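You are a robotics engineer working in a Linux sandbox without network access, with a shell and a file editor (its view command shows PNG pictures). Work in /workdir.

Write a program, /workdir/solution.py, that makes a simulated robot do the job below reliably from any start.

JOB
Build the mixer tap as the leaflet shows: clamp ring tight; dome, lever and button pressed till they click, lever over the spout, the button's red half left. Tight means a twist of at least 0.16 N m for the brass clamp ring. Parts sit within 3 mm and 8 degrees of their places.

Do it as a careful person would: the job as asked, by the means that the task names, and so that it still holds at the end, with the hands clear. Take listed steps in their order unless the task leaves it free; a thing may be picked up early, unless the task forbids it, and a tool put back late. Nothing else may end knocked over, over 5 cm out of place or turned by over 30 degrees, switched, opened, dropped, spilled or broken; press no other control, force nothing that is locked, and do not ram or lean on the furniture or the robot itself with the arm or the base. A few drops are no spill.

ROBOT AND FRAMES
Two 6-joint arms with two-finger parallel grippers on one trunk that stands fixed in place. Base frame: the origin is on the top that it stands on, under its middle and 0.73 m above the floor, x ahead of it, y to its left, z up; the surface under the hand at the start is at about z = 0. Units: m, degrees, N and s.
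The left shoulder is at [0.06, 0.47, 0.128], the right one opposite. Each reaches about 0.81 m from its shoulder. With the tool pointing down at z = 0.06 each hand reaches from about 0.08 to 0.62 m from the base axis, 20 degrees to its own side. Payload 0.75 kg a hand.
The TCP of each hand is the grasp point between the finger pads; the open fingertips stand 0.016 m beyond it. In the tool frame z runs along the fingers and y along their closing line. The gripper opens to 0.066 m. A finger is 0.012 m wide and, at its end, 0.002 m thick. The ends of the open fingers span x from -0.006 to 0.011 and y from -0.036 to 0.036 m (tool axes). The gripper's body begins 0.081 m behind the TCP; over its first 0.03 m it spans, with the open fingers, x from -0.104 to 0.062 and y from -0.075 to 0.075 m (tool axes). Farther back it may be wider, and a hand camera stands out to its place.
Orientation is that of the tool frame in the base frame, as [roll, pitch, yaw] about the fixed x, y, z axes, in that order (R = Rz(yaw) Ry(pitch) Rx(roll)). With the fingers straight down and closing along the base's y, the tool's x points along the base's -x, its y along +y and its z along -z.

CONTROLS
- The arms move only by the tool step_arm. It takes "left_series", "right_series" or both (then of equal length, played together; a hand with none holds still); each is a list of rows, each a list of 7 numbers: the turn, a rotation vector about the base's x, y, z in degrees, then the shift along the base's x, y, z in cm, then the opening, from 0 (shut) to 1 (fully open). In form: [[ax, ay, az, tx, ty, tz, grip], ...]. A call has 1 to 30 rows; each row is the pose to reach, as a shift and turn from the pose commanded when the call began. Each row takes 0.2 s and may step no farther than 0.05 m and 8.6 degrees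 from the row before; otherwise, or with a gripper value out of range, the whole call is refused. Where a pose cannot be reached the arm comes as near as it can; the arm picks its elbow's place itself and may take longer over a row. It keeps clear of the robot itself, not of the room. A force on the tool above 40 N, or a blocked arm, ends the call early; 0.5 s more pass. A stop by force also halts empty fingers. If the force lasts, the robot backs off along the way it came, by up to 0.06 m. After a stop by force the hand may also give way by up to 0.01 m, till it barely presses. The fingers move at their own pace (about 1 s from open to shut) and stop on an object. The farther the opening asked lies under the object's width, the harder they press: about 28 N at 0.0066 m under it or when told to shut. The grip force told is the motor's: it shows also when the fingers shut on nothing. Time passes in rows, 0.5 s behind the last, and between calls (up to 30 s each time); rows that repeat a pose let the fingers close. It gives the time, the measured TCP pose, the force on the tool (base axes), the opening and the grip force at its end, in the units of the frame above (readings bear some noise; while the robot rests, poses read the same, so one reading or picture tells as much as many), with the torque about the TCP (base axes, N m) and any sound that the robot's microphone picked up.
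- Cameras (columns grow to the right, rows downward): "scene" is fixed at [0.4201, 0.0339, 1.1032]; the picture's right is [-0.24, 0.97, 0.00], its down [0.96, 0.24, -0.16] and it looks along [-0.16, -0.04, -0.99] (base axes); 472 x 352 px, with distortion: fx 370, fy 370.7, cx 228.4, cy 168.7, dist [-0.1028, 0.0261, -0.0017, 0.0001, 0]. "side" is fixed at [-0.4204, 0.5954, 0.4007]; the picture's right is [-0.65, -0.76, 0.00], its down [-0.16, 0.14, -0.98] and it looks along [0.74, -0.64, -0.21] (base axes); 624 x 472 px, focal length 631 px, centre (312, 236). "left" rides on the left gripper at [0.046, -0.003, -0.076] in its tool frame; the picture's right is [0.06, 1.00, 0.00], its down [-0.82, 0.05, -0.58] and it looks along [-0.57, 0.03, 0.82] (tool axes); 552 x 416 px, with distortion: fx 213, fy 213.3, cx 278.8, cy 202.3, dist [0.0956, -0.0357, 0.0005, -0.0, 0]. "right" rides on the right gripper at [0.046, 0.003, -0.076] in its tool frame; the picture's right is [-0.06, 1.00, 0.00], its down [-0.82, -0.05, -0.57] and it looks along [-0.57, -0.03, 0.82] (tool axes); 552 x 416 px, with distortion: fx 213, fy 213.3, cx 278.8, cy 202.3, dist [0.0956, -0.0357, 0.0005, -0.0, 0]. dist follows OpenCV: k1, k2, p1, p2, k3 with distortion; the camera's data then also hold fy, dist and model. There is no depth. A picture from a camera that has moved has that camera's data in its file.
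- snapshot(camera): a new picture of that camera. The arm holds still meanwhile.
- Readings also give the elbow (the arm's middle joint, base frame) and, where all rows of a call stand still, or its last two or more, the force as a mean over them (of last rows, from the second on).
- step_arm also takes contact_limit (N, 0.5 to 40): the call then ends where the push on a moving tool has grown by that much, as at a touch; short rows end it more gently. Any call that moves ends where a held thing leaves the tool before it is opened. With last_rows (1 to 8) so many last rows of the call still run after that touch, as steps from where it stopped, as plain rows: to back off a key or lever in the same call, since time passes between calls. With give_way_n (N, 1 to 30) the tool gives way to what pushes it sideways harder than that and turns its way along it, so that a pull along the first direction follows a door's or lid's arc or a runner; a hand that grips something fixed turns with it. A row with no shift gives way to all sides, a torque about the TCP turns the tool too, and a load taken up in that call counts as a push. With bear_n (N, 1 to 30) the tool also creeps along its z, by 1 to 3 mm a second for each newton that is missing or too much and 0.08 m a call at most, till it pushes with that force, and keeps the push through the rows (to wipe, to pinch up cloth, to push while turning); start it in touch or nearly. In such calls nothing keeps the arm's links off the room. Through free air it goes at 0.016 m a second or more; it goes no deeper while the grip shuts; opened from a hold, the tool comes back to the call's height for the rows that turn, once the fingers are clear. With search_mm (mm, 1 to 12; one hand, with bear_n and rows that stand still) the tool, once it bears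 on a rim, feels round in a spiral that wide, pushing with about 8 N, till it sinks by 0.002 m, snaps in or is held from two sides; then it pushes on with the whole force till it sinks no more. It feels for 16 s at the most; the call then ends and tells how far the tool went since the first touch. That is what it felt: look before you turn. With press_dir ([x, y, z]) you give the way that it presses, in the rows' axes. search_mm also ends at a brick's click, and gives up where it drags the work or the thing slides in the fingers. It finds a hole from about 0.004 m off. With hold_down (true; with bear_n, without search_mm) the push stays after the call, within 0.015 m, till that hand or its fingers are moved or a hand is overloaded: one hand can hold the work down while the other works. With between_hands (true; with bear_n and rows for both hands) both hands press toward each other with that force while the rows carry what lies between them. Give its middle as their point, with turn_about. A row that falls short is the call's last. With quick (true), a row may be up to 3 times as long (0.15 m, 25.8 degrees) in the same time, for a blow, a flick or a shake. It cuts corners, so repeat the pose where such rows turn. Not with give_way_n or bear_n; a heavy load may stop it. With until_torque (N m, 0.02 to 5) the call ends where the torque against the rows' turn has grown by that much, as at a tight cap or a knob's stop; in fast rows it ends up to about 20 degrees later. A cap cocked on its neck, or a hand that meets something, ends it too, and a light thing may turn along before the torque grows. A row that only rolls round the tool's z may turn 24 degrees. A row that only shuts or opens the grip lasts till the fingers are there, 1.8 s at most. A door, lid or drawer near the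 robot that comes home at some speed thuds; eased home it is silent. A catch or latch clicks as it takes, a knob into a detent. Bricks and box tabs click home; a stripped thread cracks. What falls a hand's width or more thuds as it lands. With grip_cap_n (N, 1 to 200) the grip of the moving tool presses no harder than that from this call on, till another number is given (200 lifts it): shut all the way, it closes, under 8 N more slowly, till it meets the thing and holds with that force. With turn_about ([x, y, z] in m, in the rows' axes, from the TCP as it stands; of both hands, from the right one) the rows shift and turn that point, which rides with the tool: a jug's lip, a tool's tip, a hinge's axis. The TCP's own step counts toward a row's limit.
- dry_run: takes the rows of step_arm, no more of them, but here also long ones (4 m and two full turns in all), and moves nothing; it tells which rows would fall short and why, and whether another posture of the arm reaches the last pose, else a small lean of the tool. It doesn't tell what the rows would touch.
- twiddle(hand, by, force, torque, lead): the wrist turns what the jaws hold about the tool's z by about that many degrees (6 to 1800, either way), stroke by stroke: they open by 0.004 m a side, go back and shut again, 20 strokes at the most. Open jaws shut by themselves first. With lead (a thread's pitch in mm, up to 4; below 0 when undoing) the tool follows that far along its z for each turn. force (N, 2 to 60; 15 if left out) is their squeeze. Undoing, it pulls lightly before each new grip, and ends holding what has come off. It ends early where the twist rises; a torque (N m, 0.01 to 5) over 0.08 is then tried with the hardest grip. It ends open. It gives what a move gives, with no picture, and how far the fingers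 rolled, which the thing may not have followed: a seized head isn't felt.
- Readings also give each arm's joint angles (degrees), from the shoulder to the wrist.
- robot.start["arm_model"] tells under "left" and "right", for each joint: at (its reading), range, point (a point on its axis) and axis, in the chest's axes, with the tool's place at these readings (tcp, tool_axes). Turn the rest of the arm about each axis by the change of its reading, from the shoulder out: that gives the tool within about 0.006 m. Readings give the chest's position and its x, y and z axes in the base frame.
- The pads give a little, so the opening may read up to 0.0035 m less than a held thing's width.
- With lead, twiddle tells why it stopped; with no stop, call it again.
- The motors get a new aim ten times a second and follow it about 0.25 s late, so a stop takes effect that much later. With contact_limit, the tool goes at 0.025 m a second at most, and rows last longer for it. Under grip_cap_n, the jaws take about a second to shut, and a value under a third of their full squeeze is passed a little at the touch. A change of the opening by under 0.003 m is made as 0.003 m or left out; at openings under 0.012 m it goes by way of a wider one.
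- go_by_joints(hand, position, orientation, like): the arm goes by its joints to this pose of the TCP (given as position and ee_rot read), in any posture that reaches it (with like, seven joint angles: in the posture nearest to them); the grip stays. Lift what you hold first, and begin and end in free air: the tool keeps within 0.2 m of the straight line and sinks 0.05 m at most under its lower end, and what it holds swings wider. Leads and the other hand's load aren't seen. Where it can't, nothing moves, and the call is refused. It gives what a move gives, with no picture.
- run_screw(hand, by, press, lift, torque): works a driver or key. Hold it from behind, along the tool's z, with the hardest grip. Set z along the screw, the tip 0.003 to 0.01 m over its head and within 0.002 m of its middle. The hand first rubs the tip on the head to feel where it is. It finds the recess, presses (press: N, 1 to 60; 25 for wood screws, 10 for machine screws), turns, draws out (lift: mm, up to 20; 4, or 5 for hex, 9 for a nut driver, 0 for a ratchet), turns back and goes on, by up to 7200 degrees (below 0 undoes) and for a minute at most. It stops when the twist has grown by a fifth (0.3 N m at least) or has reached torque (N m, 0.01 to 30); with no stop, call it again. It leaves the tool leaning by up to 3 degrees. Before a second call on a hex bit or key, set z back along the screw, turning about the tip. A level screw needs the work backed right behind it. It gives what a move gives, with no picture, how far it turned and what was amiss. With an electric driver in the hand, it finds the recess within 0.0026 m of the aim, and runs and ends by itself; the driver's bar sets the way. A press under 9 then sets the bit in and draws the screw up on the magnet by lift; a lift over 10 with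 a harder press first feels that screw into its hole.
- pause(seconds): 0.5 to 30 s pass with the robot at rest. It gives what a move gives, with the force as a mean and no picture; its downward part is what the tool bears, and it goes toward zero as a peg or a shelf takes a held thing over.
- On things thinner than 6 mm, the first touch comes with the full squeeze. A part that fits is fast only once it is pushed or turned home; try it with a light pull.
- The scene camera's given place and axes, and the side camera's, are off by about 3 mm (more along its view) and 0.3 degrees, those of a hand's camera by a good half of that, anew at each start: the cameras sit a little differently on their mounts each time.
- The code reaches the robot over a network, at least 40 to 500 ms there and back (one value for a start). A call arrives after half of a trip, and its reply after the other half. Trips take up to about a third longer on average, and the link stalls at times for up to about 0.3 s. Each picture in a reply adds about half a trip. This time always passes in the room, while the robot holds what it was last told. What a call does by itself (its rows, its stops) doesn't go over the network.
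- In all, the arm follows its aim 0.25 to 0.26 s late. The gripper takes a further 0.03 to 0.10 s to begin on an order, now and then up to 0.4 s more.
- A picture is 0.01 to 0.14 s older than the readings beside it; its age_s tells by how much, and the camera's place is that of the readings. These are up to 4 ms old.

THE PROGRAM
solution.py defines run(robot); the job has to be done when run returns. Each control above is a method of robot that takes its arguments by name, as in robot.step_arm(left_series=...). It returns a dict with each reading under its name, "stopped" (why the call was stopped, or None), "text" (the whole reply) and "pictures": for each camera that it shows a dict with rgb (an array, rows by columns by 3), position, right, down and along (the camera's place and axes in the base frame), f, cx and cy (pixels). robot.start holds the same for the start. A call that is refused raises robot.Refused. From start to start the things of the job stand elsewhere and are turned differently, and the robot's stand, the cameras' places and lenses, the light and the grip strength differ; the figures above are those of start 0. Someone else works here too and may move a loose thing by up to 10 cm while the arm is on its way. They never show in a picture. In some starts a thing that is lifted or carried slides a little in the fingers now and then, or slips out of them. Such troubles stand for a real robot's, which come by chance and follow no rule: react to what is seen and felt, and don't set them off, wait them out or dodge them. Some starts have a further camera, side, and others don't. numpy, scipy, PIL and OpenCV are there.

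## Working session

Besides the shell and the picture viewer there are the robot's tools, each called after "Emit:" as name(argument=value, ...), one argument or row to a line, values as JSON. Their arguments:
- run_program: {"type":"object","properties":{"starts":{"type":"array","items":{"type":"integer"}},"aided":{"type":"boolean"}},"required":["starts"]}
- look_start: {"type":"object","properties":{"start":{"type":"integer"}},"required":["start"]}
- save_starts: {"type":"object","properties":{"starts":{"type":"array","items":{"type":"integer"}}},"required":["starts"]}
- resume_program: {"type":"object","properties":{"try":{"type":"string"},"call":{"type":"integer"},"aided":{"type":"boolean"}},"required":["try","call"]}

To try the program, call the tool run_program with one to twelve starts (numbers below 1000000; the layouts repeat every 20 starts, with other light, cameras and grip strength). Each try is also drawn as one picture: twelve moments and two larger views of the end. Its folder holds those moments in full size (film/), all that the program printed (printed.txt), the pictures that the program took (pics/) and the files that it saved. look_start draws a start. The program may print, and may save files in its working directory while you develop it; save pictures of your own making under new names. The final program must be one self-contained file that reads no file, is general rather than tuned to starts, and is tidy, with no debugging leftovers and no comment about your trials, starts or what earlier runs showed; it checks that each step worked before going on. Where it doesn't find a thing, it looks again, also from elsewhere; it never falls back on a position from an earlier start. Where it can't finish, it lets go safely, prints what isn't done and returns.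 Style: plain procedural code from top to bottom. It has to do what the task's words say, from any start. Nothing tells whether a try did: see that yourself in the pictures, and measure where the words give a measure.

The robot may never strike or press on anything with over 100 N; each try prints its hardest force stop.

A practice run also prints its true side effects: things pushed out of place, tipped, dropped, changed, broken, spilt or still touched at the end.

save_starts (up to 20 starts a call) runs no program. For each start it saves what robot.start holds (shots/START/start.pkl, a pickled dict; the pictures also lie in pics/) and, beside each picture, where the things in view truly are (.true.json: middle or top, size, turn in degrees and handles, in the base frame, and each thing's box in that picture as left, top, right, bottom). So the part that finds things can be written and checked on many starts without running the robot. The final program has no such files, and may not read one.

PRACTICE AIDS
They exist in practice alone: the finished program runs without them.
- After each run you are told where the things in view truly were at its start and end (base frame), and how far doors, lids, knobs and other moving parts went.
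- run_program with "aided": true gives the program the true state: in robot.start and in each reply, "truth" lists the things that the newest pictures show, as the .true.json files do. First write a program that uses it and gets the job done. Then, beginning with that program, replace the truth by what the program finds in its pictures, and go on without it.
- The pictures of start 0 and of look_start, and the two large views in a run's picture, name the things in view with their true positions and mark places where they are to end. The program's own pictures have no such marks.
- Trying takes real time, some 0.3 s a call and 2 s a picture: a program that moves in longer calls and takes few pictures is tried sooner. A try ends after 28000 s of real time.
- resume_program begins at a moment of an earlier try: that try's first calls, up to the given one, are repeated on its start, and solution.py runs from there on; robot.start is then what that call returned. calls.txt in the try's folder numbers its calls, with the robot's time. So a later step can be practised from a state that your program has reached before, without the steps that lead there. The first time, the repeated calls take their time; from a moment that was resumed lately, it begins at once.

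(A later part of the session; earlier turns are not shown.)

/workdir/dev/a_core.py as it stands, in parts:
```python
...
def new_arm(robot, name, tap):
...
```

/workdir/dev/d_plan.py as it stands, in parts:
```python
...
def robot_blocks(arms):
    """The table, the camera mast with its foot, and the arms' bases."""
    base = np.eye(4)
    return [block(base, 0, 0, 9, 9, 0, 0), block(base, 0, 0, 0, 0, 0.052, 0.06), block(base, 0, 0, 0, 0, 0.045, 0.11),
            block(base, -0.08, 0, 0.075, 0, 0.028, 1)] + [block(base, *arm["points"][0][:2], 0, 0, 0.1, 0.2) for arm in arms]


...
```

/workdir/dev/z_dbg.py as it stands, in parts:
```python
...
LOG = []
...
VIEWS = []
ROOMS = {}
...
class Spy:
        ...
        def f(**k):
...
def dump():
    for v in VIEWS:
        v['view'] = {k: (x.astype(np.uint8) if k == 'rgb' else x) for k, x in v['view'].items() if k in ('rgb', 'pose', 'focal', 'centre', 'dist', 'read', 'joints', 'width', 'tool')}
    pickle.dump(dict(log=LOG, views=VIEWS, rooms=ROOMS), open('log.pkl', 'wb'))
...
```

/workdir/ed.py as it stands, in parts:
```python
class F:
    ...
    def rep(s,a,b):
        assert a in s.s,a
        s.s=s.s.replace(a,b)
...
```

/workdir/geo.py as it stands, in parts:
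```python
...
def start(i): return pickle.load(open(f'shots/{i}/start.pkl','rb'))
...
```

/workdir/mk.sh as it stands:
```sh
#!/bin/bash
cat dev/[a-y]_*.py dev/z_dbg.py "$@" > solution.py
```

```bash
cd /workdir && sed -n 331,700p dev/g_steps.py; cat dev/z_dbg.py; cat x2.py
```

```text
    guess = view["tool"] @ held["anchor"]
    frame = guess @ spin(np.arctan2(-held["anchor"][1, 0], held["anchor"][1, 1]))   # y along the closing line
    turning = 4 if held["name"] == "lever" else 0.1
    pose, share = best_fit(view, PARTS[held["name"]]["model"], guess, leeway((0.7, 0.5, 2), (1, 1.3, turning), frame),
                           [guess, view["tool"] @ held["pose"]], leeway((4, 0.6, 4), (1.5, 8, 2 * turning), frame), held["pad"])
    if held["name"] == "button" and tilt(pose) < FALLEN:
        pose = red_side(view, pose)
    trace("held", share, difference(pose, guess) / np.repeat([MM, DEG], 3), vs(held["name"], pose))
    if share > 0.35:
        held["pose"] = inverse(view["tool"]) @ pose
        if np.any(np.abs(difference(pose, guess)) > np.repeat([3 * MM, 3 * DEG], 3)):
            held["anchor"] = held["pose"]


def line_up(room, arm, goal):
    """Brings the held part to the goal, by the look of both. Gives the goal as the arm reckons it."""
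    view, offset = look_at_tap(arm)
    sight_held(arm, view)
    name = arm["held"]["name"]
    if name in GUIDES:
        guide, height = GUIDES[name]
        view["in the way"] = [(PARTS[name]["model"], view["tool"] @ arm["held"]["pose"]), (BODY, room["tap"])]
        pose, share = fit_part(view, PARTS[guide]["model"], room["places"][guide], leeway((0.8, 0.8, 0.2), (0.1, 0.1, 1)))
        trace("guide", share, difference(pose, room["places"][guide])[:2] / MM, vs(guide, pose))
        pose = pose if share > 0.4 else room["places"][guide]
        goal = shift(*(apply(pose, [0, 0, height]) - room["tap"][:3, 3])[:2]) @ goal
    goal = inverse(offset) @ goal
    if tilt(held_pose(arm)) > 15 * DEG:
        raise Setback("it has turned in the fingers")
    if tilt(held_pose(arm)) > 2.5 * DEG:
        move(arm, raised(goal, 0.005) @ inverse(arm["held"]["pose"]), 0.008)
    settle(arm, goal, arm["held"]["pose"], 0.5 * MM, 2 * MM)
    return goal


def put_on(room, arm, goal):
    """Takes the held part to the tap and lowers it into its place, feeling round where it stands on a rim."""
    held = arm["held"]
    name, spec = held["name"], PARTS[held["name"]]
    travel(room, arm, at_height(goal, spec["over"] + 0.02) @ inverse(held["pose"]))
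    sight_held(arm, look_at_tap(arm)[0])
    if spec["over"] > spec["gate"] + 0.01:
        settle(arm, at_height(goal, spec["over"] + 0.015), held["pose"], 1.5 * MM, 8 * MM)
    move(arm, at_height(goal, spec["gate"] + 0.012) @ inverse(held["pose"]), 0.008)
    settle(arm, at_height(goal, spec["gate"] + 0.006), held["pose"], 1.5 * MM, 3 * MM)
    for x, y in ((0, 0), (0, 0), (1, 0), (-1, 0), (0, 1), (0, -1), (2, 1), (-2, -1), (-1, 2), (1, -2)):
        aim, clicks = line_up(room, arm, shift(x * MM, y * MM) @ at_height(goal, spec["gate"] + 0.003)), arm["clicks"]
        dip(arm, held_pose(arm)[2, 3] - max(spec["release"], spec["gate"] - 0.0055))
        if name == "cartridge":
            sink(arm, at_height(aim, spec["seat"] - 0.004) @ inverse(held["pose"]), 28)
        sight_held(arm, look(arm))
        trace("dip", held_pose(arm)[2, 3], arm["push"])
        if held_pose(arm)[2, 3] < spec["inside"]:
            if name != "cartridge" and held_pose(arm)[2, 3] > spec["release"] + 0.004:
                sink(arm, at_height(aim, spec["release"]) @ inverse(held["pose"]), TOUCH)
            else:
                ease_off(arm)
            trace("sunk", held_pose(arm)[2, 3])
            if arm["clicks"] > clicks or held_pose(arm)[2, 3] < spec["release"] + 0.016:
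                return let_go(room, arm)
        settle(arm, raised(aim, 0.002), held["pose"], 2 * MM, 2 * MM)
    raise Setback("it does not go in")


def let_go(room, arm):
    """Opens the fingers and lifts them clear of the part."""
    name, width = arm["held"]["name"], arm["held"]["width"]
    pose = room["places"][name] = held_pose(arm)
    arm["held"], room["looks"] = None, []
    set_grip(arm, width + OPENINGS[1])
    move(arm, within_reach(arm, at_height(true_pose(arm), highest(name, pose) + 0.032)), 0.012)


def free_places(room, name, pose, count=14):
    """This pose of the part, set on the table at its clearest spots and turned every way."""
    spots = [np.array([x, y, 0, 0]) for x in np.arange(0.1, 0.5, 0.05) for y in np.arange(-0.36, 0.37, 0.06)]
    blocks = obstacles(room, name)[1:]
    spots = [spot for spot in spots if gaps(blocks, spot[None]).min() > 0.04]
    spots.sort(key=lambda spot: 0.1 * np.hypot(spot[0] - 0.3, abs(spot[1]) - 0.25) - min(gaps(blocks, spot[None]).min(), 0.1))
    pose = shift(*-middle_of(name, pose)[:2], -lowest(name, pose)) @ pose
    corners = np.c_[PARTS[name]["model"]["corners"], np.zeros(len(PARTS[name]["model"]["corners"]))]
    places = [shift(*spot[:2]) @ spin(yaw) @ pose for spot in spots[:count] for yaw in ALL_ROUND[::2]]
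    return [(place, 0.04) for place in places if gaps(blocks, carried(corners, place)).min() > 0.015]


def put_down(room, arm, goal):
    travel(room, arm, raised(goal, 0.025) @ inverse(arm["held"]["pose"]))
    settle(arm, raised(goal, 0.005), arm["held"]["pose"], 0.01, 2 * MM)
    dip(arm, held_pose(arm)[2, 3] - goal[2, 3] + 3 * MM)
    let_go(room, arm)


def spare_place(room, arm):
    """Where the held part can be put down: upright or nearly, else on its side, else as it hangs."""
    name, held = arm["held"]["name"], arm["held"]["pose"]
    for rest in [turn(held[1, :3] * angle * DEG) for angle in (0, 15, -15, 90, -90)] + [held_pose(arm)]:
        goal = easiest(room, None, arm["width"] + OPENINGS, [inverse(held)], None, free_places(room, name, rest), [arm])[3]
        if goal is not None:
            return goal
    raise Setback("there is no place to put it down")


def set_upright(room, name):
    """Takes a fallen part with the hand leaning one way and puts it down leaning the other way. An
    upturned part cannot be turned far enough in one go, and is laid on its side."""
    pose, spec = room["places"][name], PARTS[name]
    height, width = (0.026, 0.035) if name == "cartridge" else (spec["pad"], spec["width"])
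    if tilt(pose) < 115 * DEG:
        grips = grips_for(name, height, width, np.array([20, -20, 35, -35, 45, -45, 55, -55]) * DEG)
        goals = free_places(room, name, np.eye(4))
    else:
        height = min(height, 2 * spec["model"]["middle"][2] - 0.0075)
        grips = grips_for(name, height, width, np.array([115, -115, 125, -125, 135, -135]) * DEG)
        grips, goals = [grip for grip in grips if name != "lever" or grip[1, 2] > -0.01], [(pose, 0.05)]
    grips = [grip for grip in grips if abs((pose @ grip)[2, 1]) < (0.6 if name == "lever" else 0.3)]
    arm, grip, _ = plan(room, name, width + OPENINGS, grips, (pose, 0.05), goals)
    take(room, arm, name, grip, width)
    put_down(room, arm, spare_place(room, arm))


def stopover(room, name, grips, goals):
    """The easiest way to move the part to a spot from which a hand can take it on to a goal with ease."""
    pose, widths = room["places"][name], PARTS[name]["width"] + OPENINGS
    least, arm, grip, _ = easiest(room, name, widths, grips, None, goals)
    blocks, balls = obstacles(room, name), hand_balls(0.066)
    places = [(place, rise) for place, rise in free_places(room, name, pose if tilt(pose) > FALLEN else np.eye(4), 60)
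              if arm and strain(arm, blocks, balls, place @ grip, 0.05) < least + 0.5]
    return easiest(room, name, widths, grips, (pose, 0.05), places)


def bring(room, name):
    """Picks the part up and puts it on the tap, or, where that is too awkward, at a handier spot."""
    spec, pose, seat = PARTS[name], room["places"][name], seat_of(room, name, "release")
    if tilt(pose) < FALLEN:
        grips = grips_for(name, spec["pad"], spec["width"], LEANS)
        if spec["yaw"] is None:
            pose = room["places"][name] = pose @ spin(heading(seat) - heading(pose))
    else:
        grips = grips_at(spec["pad"], [0, np.pi], np.array([-40, -47, -55, 40, 47, 55]) * DEG)
    goals = [(seat @ spin(yaw), spec["over"] + 0.02 - spec["release"]) for yaw in (ALL_ROUND if spec["yaw"] is None else [0])]
    least, arm, grip, goal = easiest(room, name, spec["width"] + OPENINGS, grips, (pose, 0.05), goals)
    put = put_on
    if least > (5 if name != "waste rod" else 12 if tilt(pose) > FALLEN else np.inf):
        other = stopover(room, name, grips, goals)
        if other[0] < least - 2.5:
            (least, arm, grip, goal), put = other, put_down
    if least == np.inf:
        raise Setback("no hand can get at it")
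    take(room, arm, name, grip, spec["width"])
    put(room, arm, goal)


def press_home(room, name):
    """Pushes the part down with the fingertips, till it clicks or takes the whole force. Leaning
    fingertips touch with a corner, which has to be over the middle; further tries go to either side."""
    spec, pose = PARTS[name], room["places"][name]
    width, height = spec["press"]
    upright = shift(*apply(pose, [0, 0, height]))
    aside = (0, 2.5 * MM, -2.5 * MM)[room["times"][name, "pressed"] % 3]
    room["times"][name, "pressed"] += 1
    grips = [hand_down([0, 0, 0], yaw) @ turn([0, -lean, 0]) @ shift(-aside - (0.011 if lean else 0.004), 0, -FINGERTIP)
             for lean in LEANS[LEANS >= 0] for yaw in ALL_ROUND]
    arm, grip, _ = plan(room, name, width, grips, (raised(upright, 0.02), 0), [(raised(upright, 0.02), 0)])
    touch = upright @ grip
    arm["grip"] = width / 0.066
    travel(room, arm, at_height(touch, max(touch[2, 3], spec["over"] + 0.01) + 0.02))
    set_grip(arm, width, grip_cap_n=200)
    move(arm, raised(touch, 0.012), 0.01)
    touch = inverse(look_at_tap(arm)[1]) @ touch
    settle(arm, raised(touch, 0.003), level=2 * MM)
    dip(arm, 0.008)
    sink(arm, raised(touch, spec["seat"] - pose[2, 3] - 0.006), 33)
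    trace("pressed", true_pose(arm)[2, 3] - touch[2, 3] + pose[2, 3], arm["clicks"])
    move(arm, raised(touch, 0.022), 0.012)


def screw_down(room):
    """Turns the clamp ring clockwise, stroke by stroke; True once it is tight."""
    axis = room["tap"][:3, 3]
    arm = min(room["arms"], key=lambda one: np.linalg.norm(one["points"][1] - axis))
    start = hand_down(axis + [0, 0, 0.131], bearing(arm, axis) + 120 * DEG) @ shift(-1 * MM)
    arm["grip"] = 1.0
    travel(room, arm, within_reach(arm, raised(start, 0.045)), "cartridge")
    clockwise = -np.sign(forward(arm, arm["joints"])[1][5, 5]) * np.eye(6)[5]
    twist = 0.0
    for _ in range(8):
        move(arm, raised(start, 0.002), 0.012)
        settle(arm, start, near=1 * MM, level=2 * MM)
        set_grip(arm, 0, grip_cap_n=200)
        if abs(arm["width"] - PARTS["clamp ring"]["width"]) > 5 * MM:
            raise Setback("the fingers did not get round it")
        before = fine_joints(arm)
        if not drive(arm, before + clockwise * 228 * DEG, until_torque=0.2):
            for _ in range(8):
                play_rows(arm, [[0, 0, 0, 0, 0, -k * DEG] for k in (1, 2)])
                twist = max(twist, arm["twist"])
                if twist > 0.36:
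                    break
        trace("stroke", (fine_joints(arm) - before) @ clockwise / DEG, twist)
        set_grip(arm, 0.066)
        if twist > 0.26:
            break
    move(arm, within_reach(arm, raised(true_pose(arm), 0.045)), 0.012)
    return twist > 0.26


def recover(room):
    """After a setback: lifts the hand at work, and puts down what it still holds."""
    for arm in room["arms"]:
        if arm["parked"]:
            continue
        ease_off(arm)
        held = arm["held"]
        if held and arm["width"] < 3 * MM:
            room["places"][held["name"]] = raised(held_pose(arm), -lowest(held["name"], held_pose(arm)))
            held = arm["held"] = None
        if not held and arm["grip"] == 0:
            set_grip(arm, arm["width"] + 0.02)
        pose = true_pose(arm)
        height = 0.2 if apart(pose, room["tap"]) < 0.07 else 0.1
        if held and apart(pose, room["tap"]) < 0.07:
            height = pose[2, 3] + PARTS[held["name"]]["over"] + 0.01 - lowest(held["name"], held_pose(arm))
        if pose[2, 3] < height:
            move(arm, within_reach(arm, at_height(pose, height)), 0.012)
        if held:
            put_down(room, arm, spare_place(room, arm))


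# ---------------------------------------------------------------- the job

def is_placed(room, name, pose):
    """Whether the part sits on the tap so that it only has to be pressed or screwed home."""
    spec, error = PARTS[name], difference(pose, seat_of(room, name))
    if name == "foot seal":
        return np.hypot(*error[:2]) < 4 * MM
    return np.hypot(*error[:2]) < 3.5 * MM and pose[2, 3] < min(spec["inside"], spec["release"] + 0.012) + 1 * MM \
        and tilt(pose) < 8 * DEG and (spec["yaw"] is None or abs(wrapped(heading(pose) - heading(seat_of(room, name)))) < (6 if name == "button" else 12) * DEG)


def fasten(room, name):
    """Presses or screws the placed part home; True if it is fast."""
    def clicked():
        return sum(arm["clicks"] for arm in room["arms"]) > CLICKING.index(name)
    if name == "clamp ring":
        return screw_down(room)
    if name == "cartridge" and room["places"][name][2, 3] > PARTS[name]["seat"] + 0.0035:
        press_home(room, name)
        return False
    if name in CLICKING and not clicked():
        press_home(room, name)
        return clicked()
    return True


def advance(room, name, near_tap):
    """Finds where the part is and does the next thing that it needs; True once it is fast."""
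    pose = sight_on_tap(room, name) if near_tap else None
    if pose is None:
        pose = locate(room, name)
        if name == "cartridge" and tilt(pose) < FALLEN:
            pose = find_lug(room, pose)
    room["places"][name] = pose
    if is_placed(room, name, pose):
        return fasten(room, name)
    if tilt(pose) > FALLEN and name != "waste rod":
        set_upright(room, name)
    else:
        bring(room, name)
    return False


def fit(room, name):
    """One step of the leaflet. It goes on from whatever it finds till the part is fast; False if it never is."""
    near_tap = troubled = False
    for _ in range(16):
        try:
            if troubled:
                recover(room)
            troubled = False
            if advance(room, name, near_tap and (name not in room["places"]
                                                 or apart(room["places"][name], seat_of(room, name)) < 0.06)):
                room["places"][name] = at_height(room["places"][name], PARTS[name]["seat"])
                return True
        except (Setback, room["robot"].Refused) as setback:
            print(f"{name}: {setback}")
            trace("SETBACK", name, setback)
            troubled = True
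        near_tap = True
        if room["times"][name, "lost"] > 1:
            break
    return False


def main(robot):
    tap = np.eye(4)
    arms = [new_arm(robot, name, tap) for name in ("left", "right")]
    room = {"robot": robot, "tap": tap, "arms": arms, "fixtures": robot_blocks(arms), "stands": [], "places": {},
            "done": [], "looks": [], "found": [], "times": Counter(), "scene offset": np.eye(4)}
    trace("room", room)
    try:
        survey(room)
        for name in PARTS:
            trace("STEP", name)
            if not fit(room, name):
                recover(room)
                break
            room["done"].append(name)
        for arm in arms:
            park(room, arm)
    except (Setback, robot.Refused) as setback:
        print("Stopped:", setback)
    missing = [name for name in PARTS if name not in room["done"]]
    print("Not done: " + ", ".join(missing) if missing else "The tap is built.")


# ---- development only
import pickle, copy
np.set_printoptions(suppress=True, precision=1, linewidth=200)
LOG = []
TRACE = open('trace.txt', 'w')
VIEWS = []
ROOMS = {}
TRUTH = {}
FIRST = {}
STATE = dict(calls=0, tag='')
def trace(*a):
    if a[0] == 'room': STATE['room'] = a[1]; return
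    if a[0] == 'STEP': STATE['tag'] = a[1]; ROOMS[a[1]] = (STATE['calls'], copy.deepcopy({k: ([{p: q for p, q in x.items() if p != 'robot'} for x in v] if k == 'arms' else v) for k, v in STATE['room'].items() if k != 'robot'}))
    print('[%d]' % STATE['calls'], *[float('%.3g' % x if abs(x) > .2 else '%.4f' % x) if isinstance(x, (float, np.floating)) else x for x in a], file=TRACE, flush=True)
class Spy:
    def __init__(s, robot):
        s.r = robot; s.start = robot.start; s.Refused = robot.Refused
        for t in robot.start.get('truth') or []: TRUTH[t['name']] = t
    def __getattr__(s, n):
        def f(**k):
            r = getattr(s.r, n)(**k)
            STATE['calls'] += 1
            if STATE['calls'] > 1100: raise SystemExit('too many calls')
            for t in r.get('truth') or []: TRUTH[t['name']] = t; FIRST.setdefault(t['name'], t)
            STATE['truth'] = r.get('truth')
            LOG.append((STATE['calls'], n, k, {a: b for a, b in r.items() if a != 'pictures'}))
            extra = [l for l in r['text'].split('\n') if not l.startswith(('time_s', 'left_', 'right_', 'chest', 'left joints', 'right joints', 'taken', 'stops so far', 'head pan'))]
            if extra or r['stopped']: trace('   >>', n, r['stopped'] if not extra else '', ' | '.join(extra)[:400])
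            if n == 'snapshot' and k['camera'] in ('scene', 'side'):
                VIEWS.append(dict(view=as_view(r['pictures'][k['camera']]), cam=k['camera'], call=STATE['calls'], truth=r.get('truth'), tag=STATE['tag']))
            return r
        return f
_look = look
def look(arm):
    v = _look(arm)
    VIEWS.append(dict(view=dict(v, rgb=v['rgb'].astype(np.uint8)), cam=arm['name'], call=STATE['calls'], truth=STATE['truth'], tag=STATE['tag'], arm=copy.deepcopy({k: x for k, x in arm.items() if k not in ('robot', 'other', 'room')})))
    return v
def dump():
    for v in VIEWS:
        v['view'] = {k: (x.astype(np.uint8) if k == 'rgb' else x) for k, x in v['view'].items() if k in ('rgb', 'pose', 'focal', 'centre', 'dist', 'read', 'joints', 'width', 'tool')}
    pickle.dump(dict(log=LOG, views=VIEWS, rooms=ROOMS), open('log.pkl', 'wb'))
def run(robot):
    try: main(Spy(robot))
    finally: dump()
N = {'foot seal': 'rubber foot seal', 'cartridge': 'tap cartridge', 'clamp ring': 'brass clamp ring', 'dome': 'chrome dome', 'limiter ring': 'red limiter ring', 'lever': 'tap lever', 'button': 'hot and cold button', 'waste rod': 'pop-up waste rod'}
def tpose(n, t=None):
    t = t or TRUTH[N[n]]
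    return shift(*t['centre'][:2], (t['foot_top_z'][0] + t['foot_top_z'][1] - PARTS[n]['model']['corners'][:, 2].max()) / 2) @ spin(t['yaw'] * DEG) @ shift(0, .031 * (n == 'lever') - .0015 * (n == 'cartridge'), 0)
def vs(n, pose):
    t = [t for t in STATE.get('truth') or [] if t['name'] == N[n]]
    if not t or N['waste rod'] not in FIRST: return ''
    rod = FIRST[N['waste rod']]['centre']; tap = shift(rod[0] - .08, rod[1] + .2)
    W = STATE['room']['tap'] @ inverse(tap); t = t[0]
    if t['tilt'] > 30: return 'ERR %s | true tilt %d' % ((apply(pose, PARTS[n]['model']['middle'] + [0, -.031 * (n == 'lever'), 0]) - apply(W, t['centre'])) / MM, t['tilt'])
    T = W @ tpose(n, t); h = shift(*PARTS[n]['model']['middle'])
    return 'ERR %s yaw %.0f | true %s tilt %d' % ((pose @ h - T @ h)[:3, 3] / MM, 0 if PARTS[n]['yaw'] is None else wrapped(heading(pose) - heading(T)) / DEG, (tpose(n, t)[:3, 3] - tap[:3, 3]) / MM, t['tilt'])
def revive(robot, run, call):
    """the room as it was at a snapshot call (or STEP) of an earlier run"""
    L = pickle.load(open('/workdir/runs/%s/log.pkl' % run, 'rb'))
    name, (c0, room) = max(((n, x) for n, x in L['rooms'].items() if x[0] <= call), key=lambda x: x[1][0])
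    for V in L['views']:
        for t in V['truth'] or []: FIRST.setdefault(t['name'], t)
        if c0 < V['call'] <= call and 'arm' in V:
            room['arms'][V['cam'] == 'right'] = V['arm']; room['arms'][V['cam'] != 'right']['parked'] = True
    for arm in room['arms']:
        arm.update(robot=robot, tap=room['tap']); take_readings(arm, dict(robot.start, heard=''))
    room.setdefault('times', Counter())
    for arm in room['arms']: arm['limits'][4, 0] = 18 * DEG
    STATE.update(room=room, calls=0, tag=name)
    return room
def main(robot):
    tap = np.eye(4)
    arms = [new_arm(robot, name, tap) for name in ("left", "right")]
    room = {"robot": robot, "tap": tap, "arms": arms, "fixtures": robot_blocks(arms), "stands": [], "places": {},
            "done": [], "looks": [], "found": [], "times": Counter(), "scene offset": np.eye(4)}
    trace("room", room)
    rng = np.random.default_rng(int(np.asarray(robot.start['pictures']['scene']['rgb']).sum()))
    survey(room)
    for name in WHICH:
        trace("STEP", name); spec = PARTS[name]; dropped = troubled = False; story = []; c0 = STATE['calls']
        for _ in range(8):
            try:
                if troubled: recover(room)
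                troubled = False
                pose = locate(room, name)
                story.append('%d/%d' % (round(tilt(pose) / DEG), TRUTH[N[name]]['tilt']))
                if not dropped and tilt(pose) < FALLEN:
                    if name == 'cartridge': pose = room['places'][name] = find_lug(room, pose)
                    arm, grip, _ = plan(room, name, spec['width'] + OPENINGS, grips_for(name, spec['pad'], spec['width'], LEANS), (pose, .05), [(pose, .05)])
                    take(room, arm, name, grip, spec['width']); held = arm['held']['pose']
                    ang = rng.uniform(60, 85) if name not in ('cartridge', 'waste rod') else 25
                    rest = turn([0, ang * DEG, 0]) if name == 'lever' else turn(held[1, :3] * ang * DEG)
                    h = rng.uniform(.04, .08)
                    goal = plan(room, None, .066, [inverse(held)], None, [(raised(p, h), 0) for r in (rest, inverse(rest)) for p, _ in free_places(room, name, r, 6)], [arm])[2]
                    travel(room, arm, goal @ inverse(held)); set_grip(arm, .066); set_grip(arm, 0); dropped = True
                    raise Setback('drop')
                if tilt(pose) < FALLEN: story.append('OK'); break
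                if name == 'waste rod':
                    bring(room, name); p = sight_on_tap(room, name); story.append(str(TRUTH[N[name]]['centre']))
                    if p is not None: story.append('OK'); break
                else: set_upright(room, name)
            except (Setback, robot.Refused) as e:
                trace('SETBACK', name, e); troubled = True; story.append(str(e)[:30])
        print(name, STATE['calls'] - c0, story)
WHICH = ['cartridge', 'clamp ring', 'dome', 'lever', 'button', 'waste rod']
```

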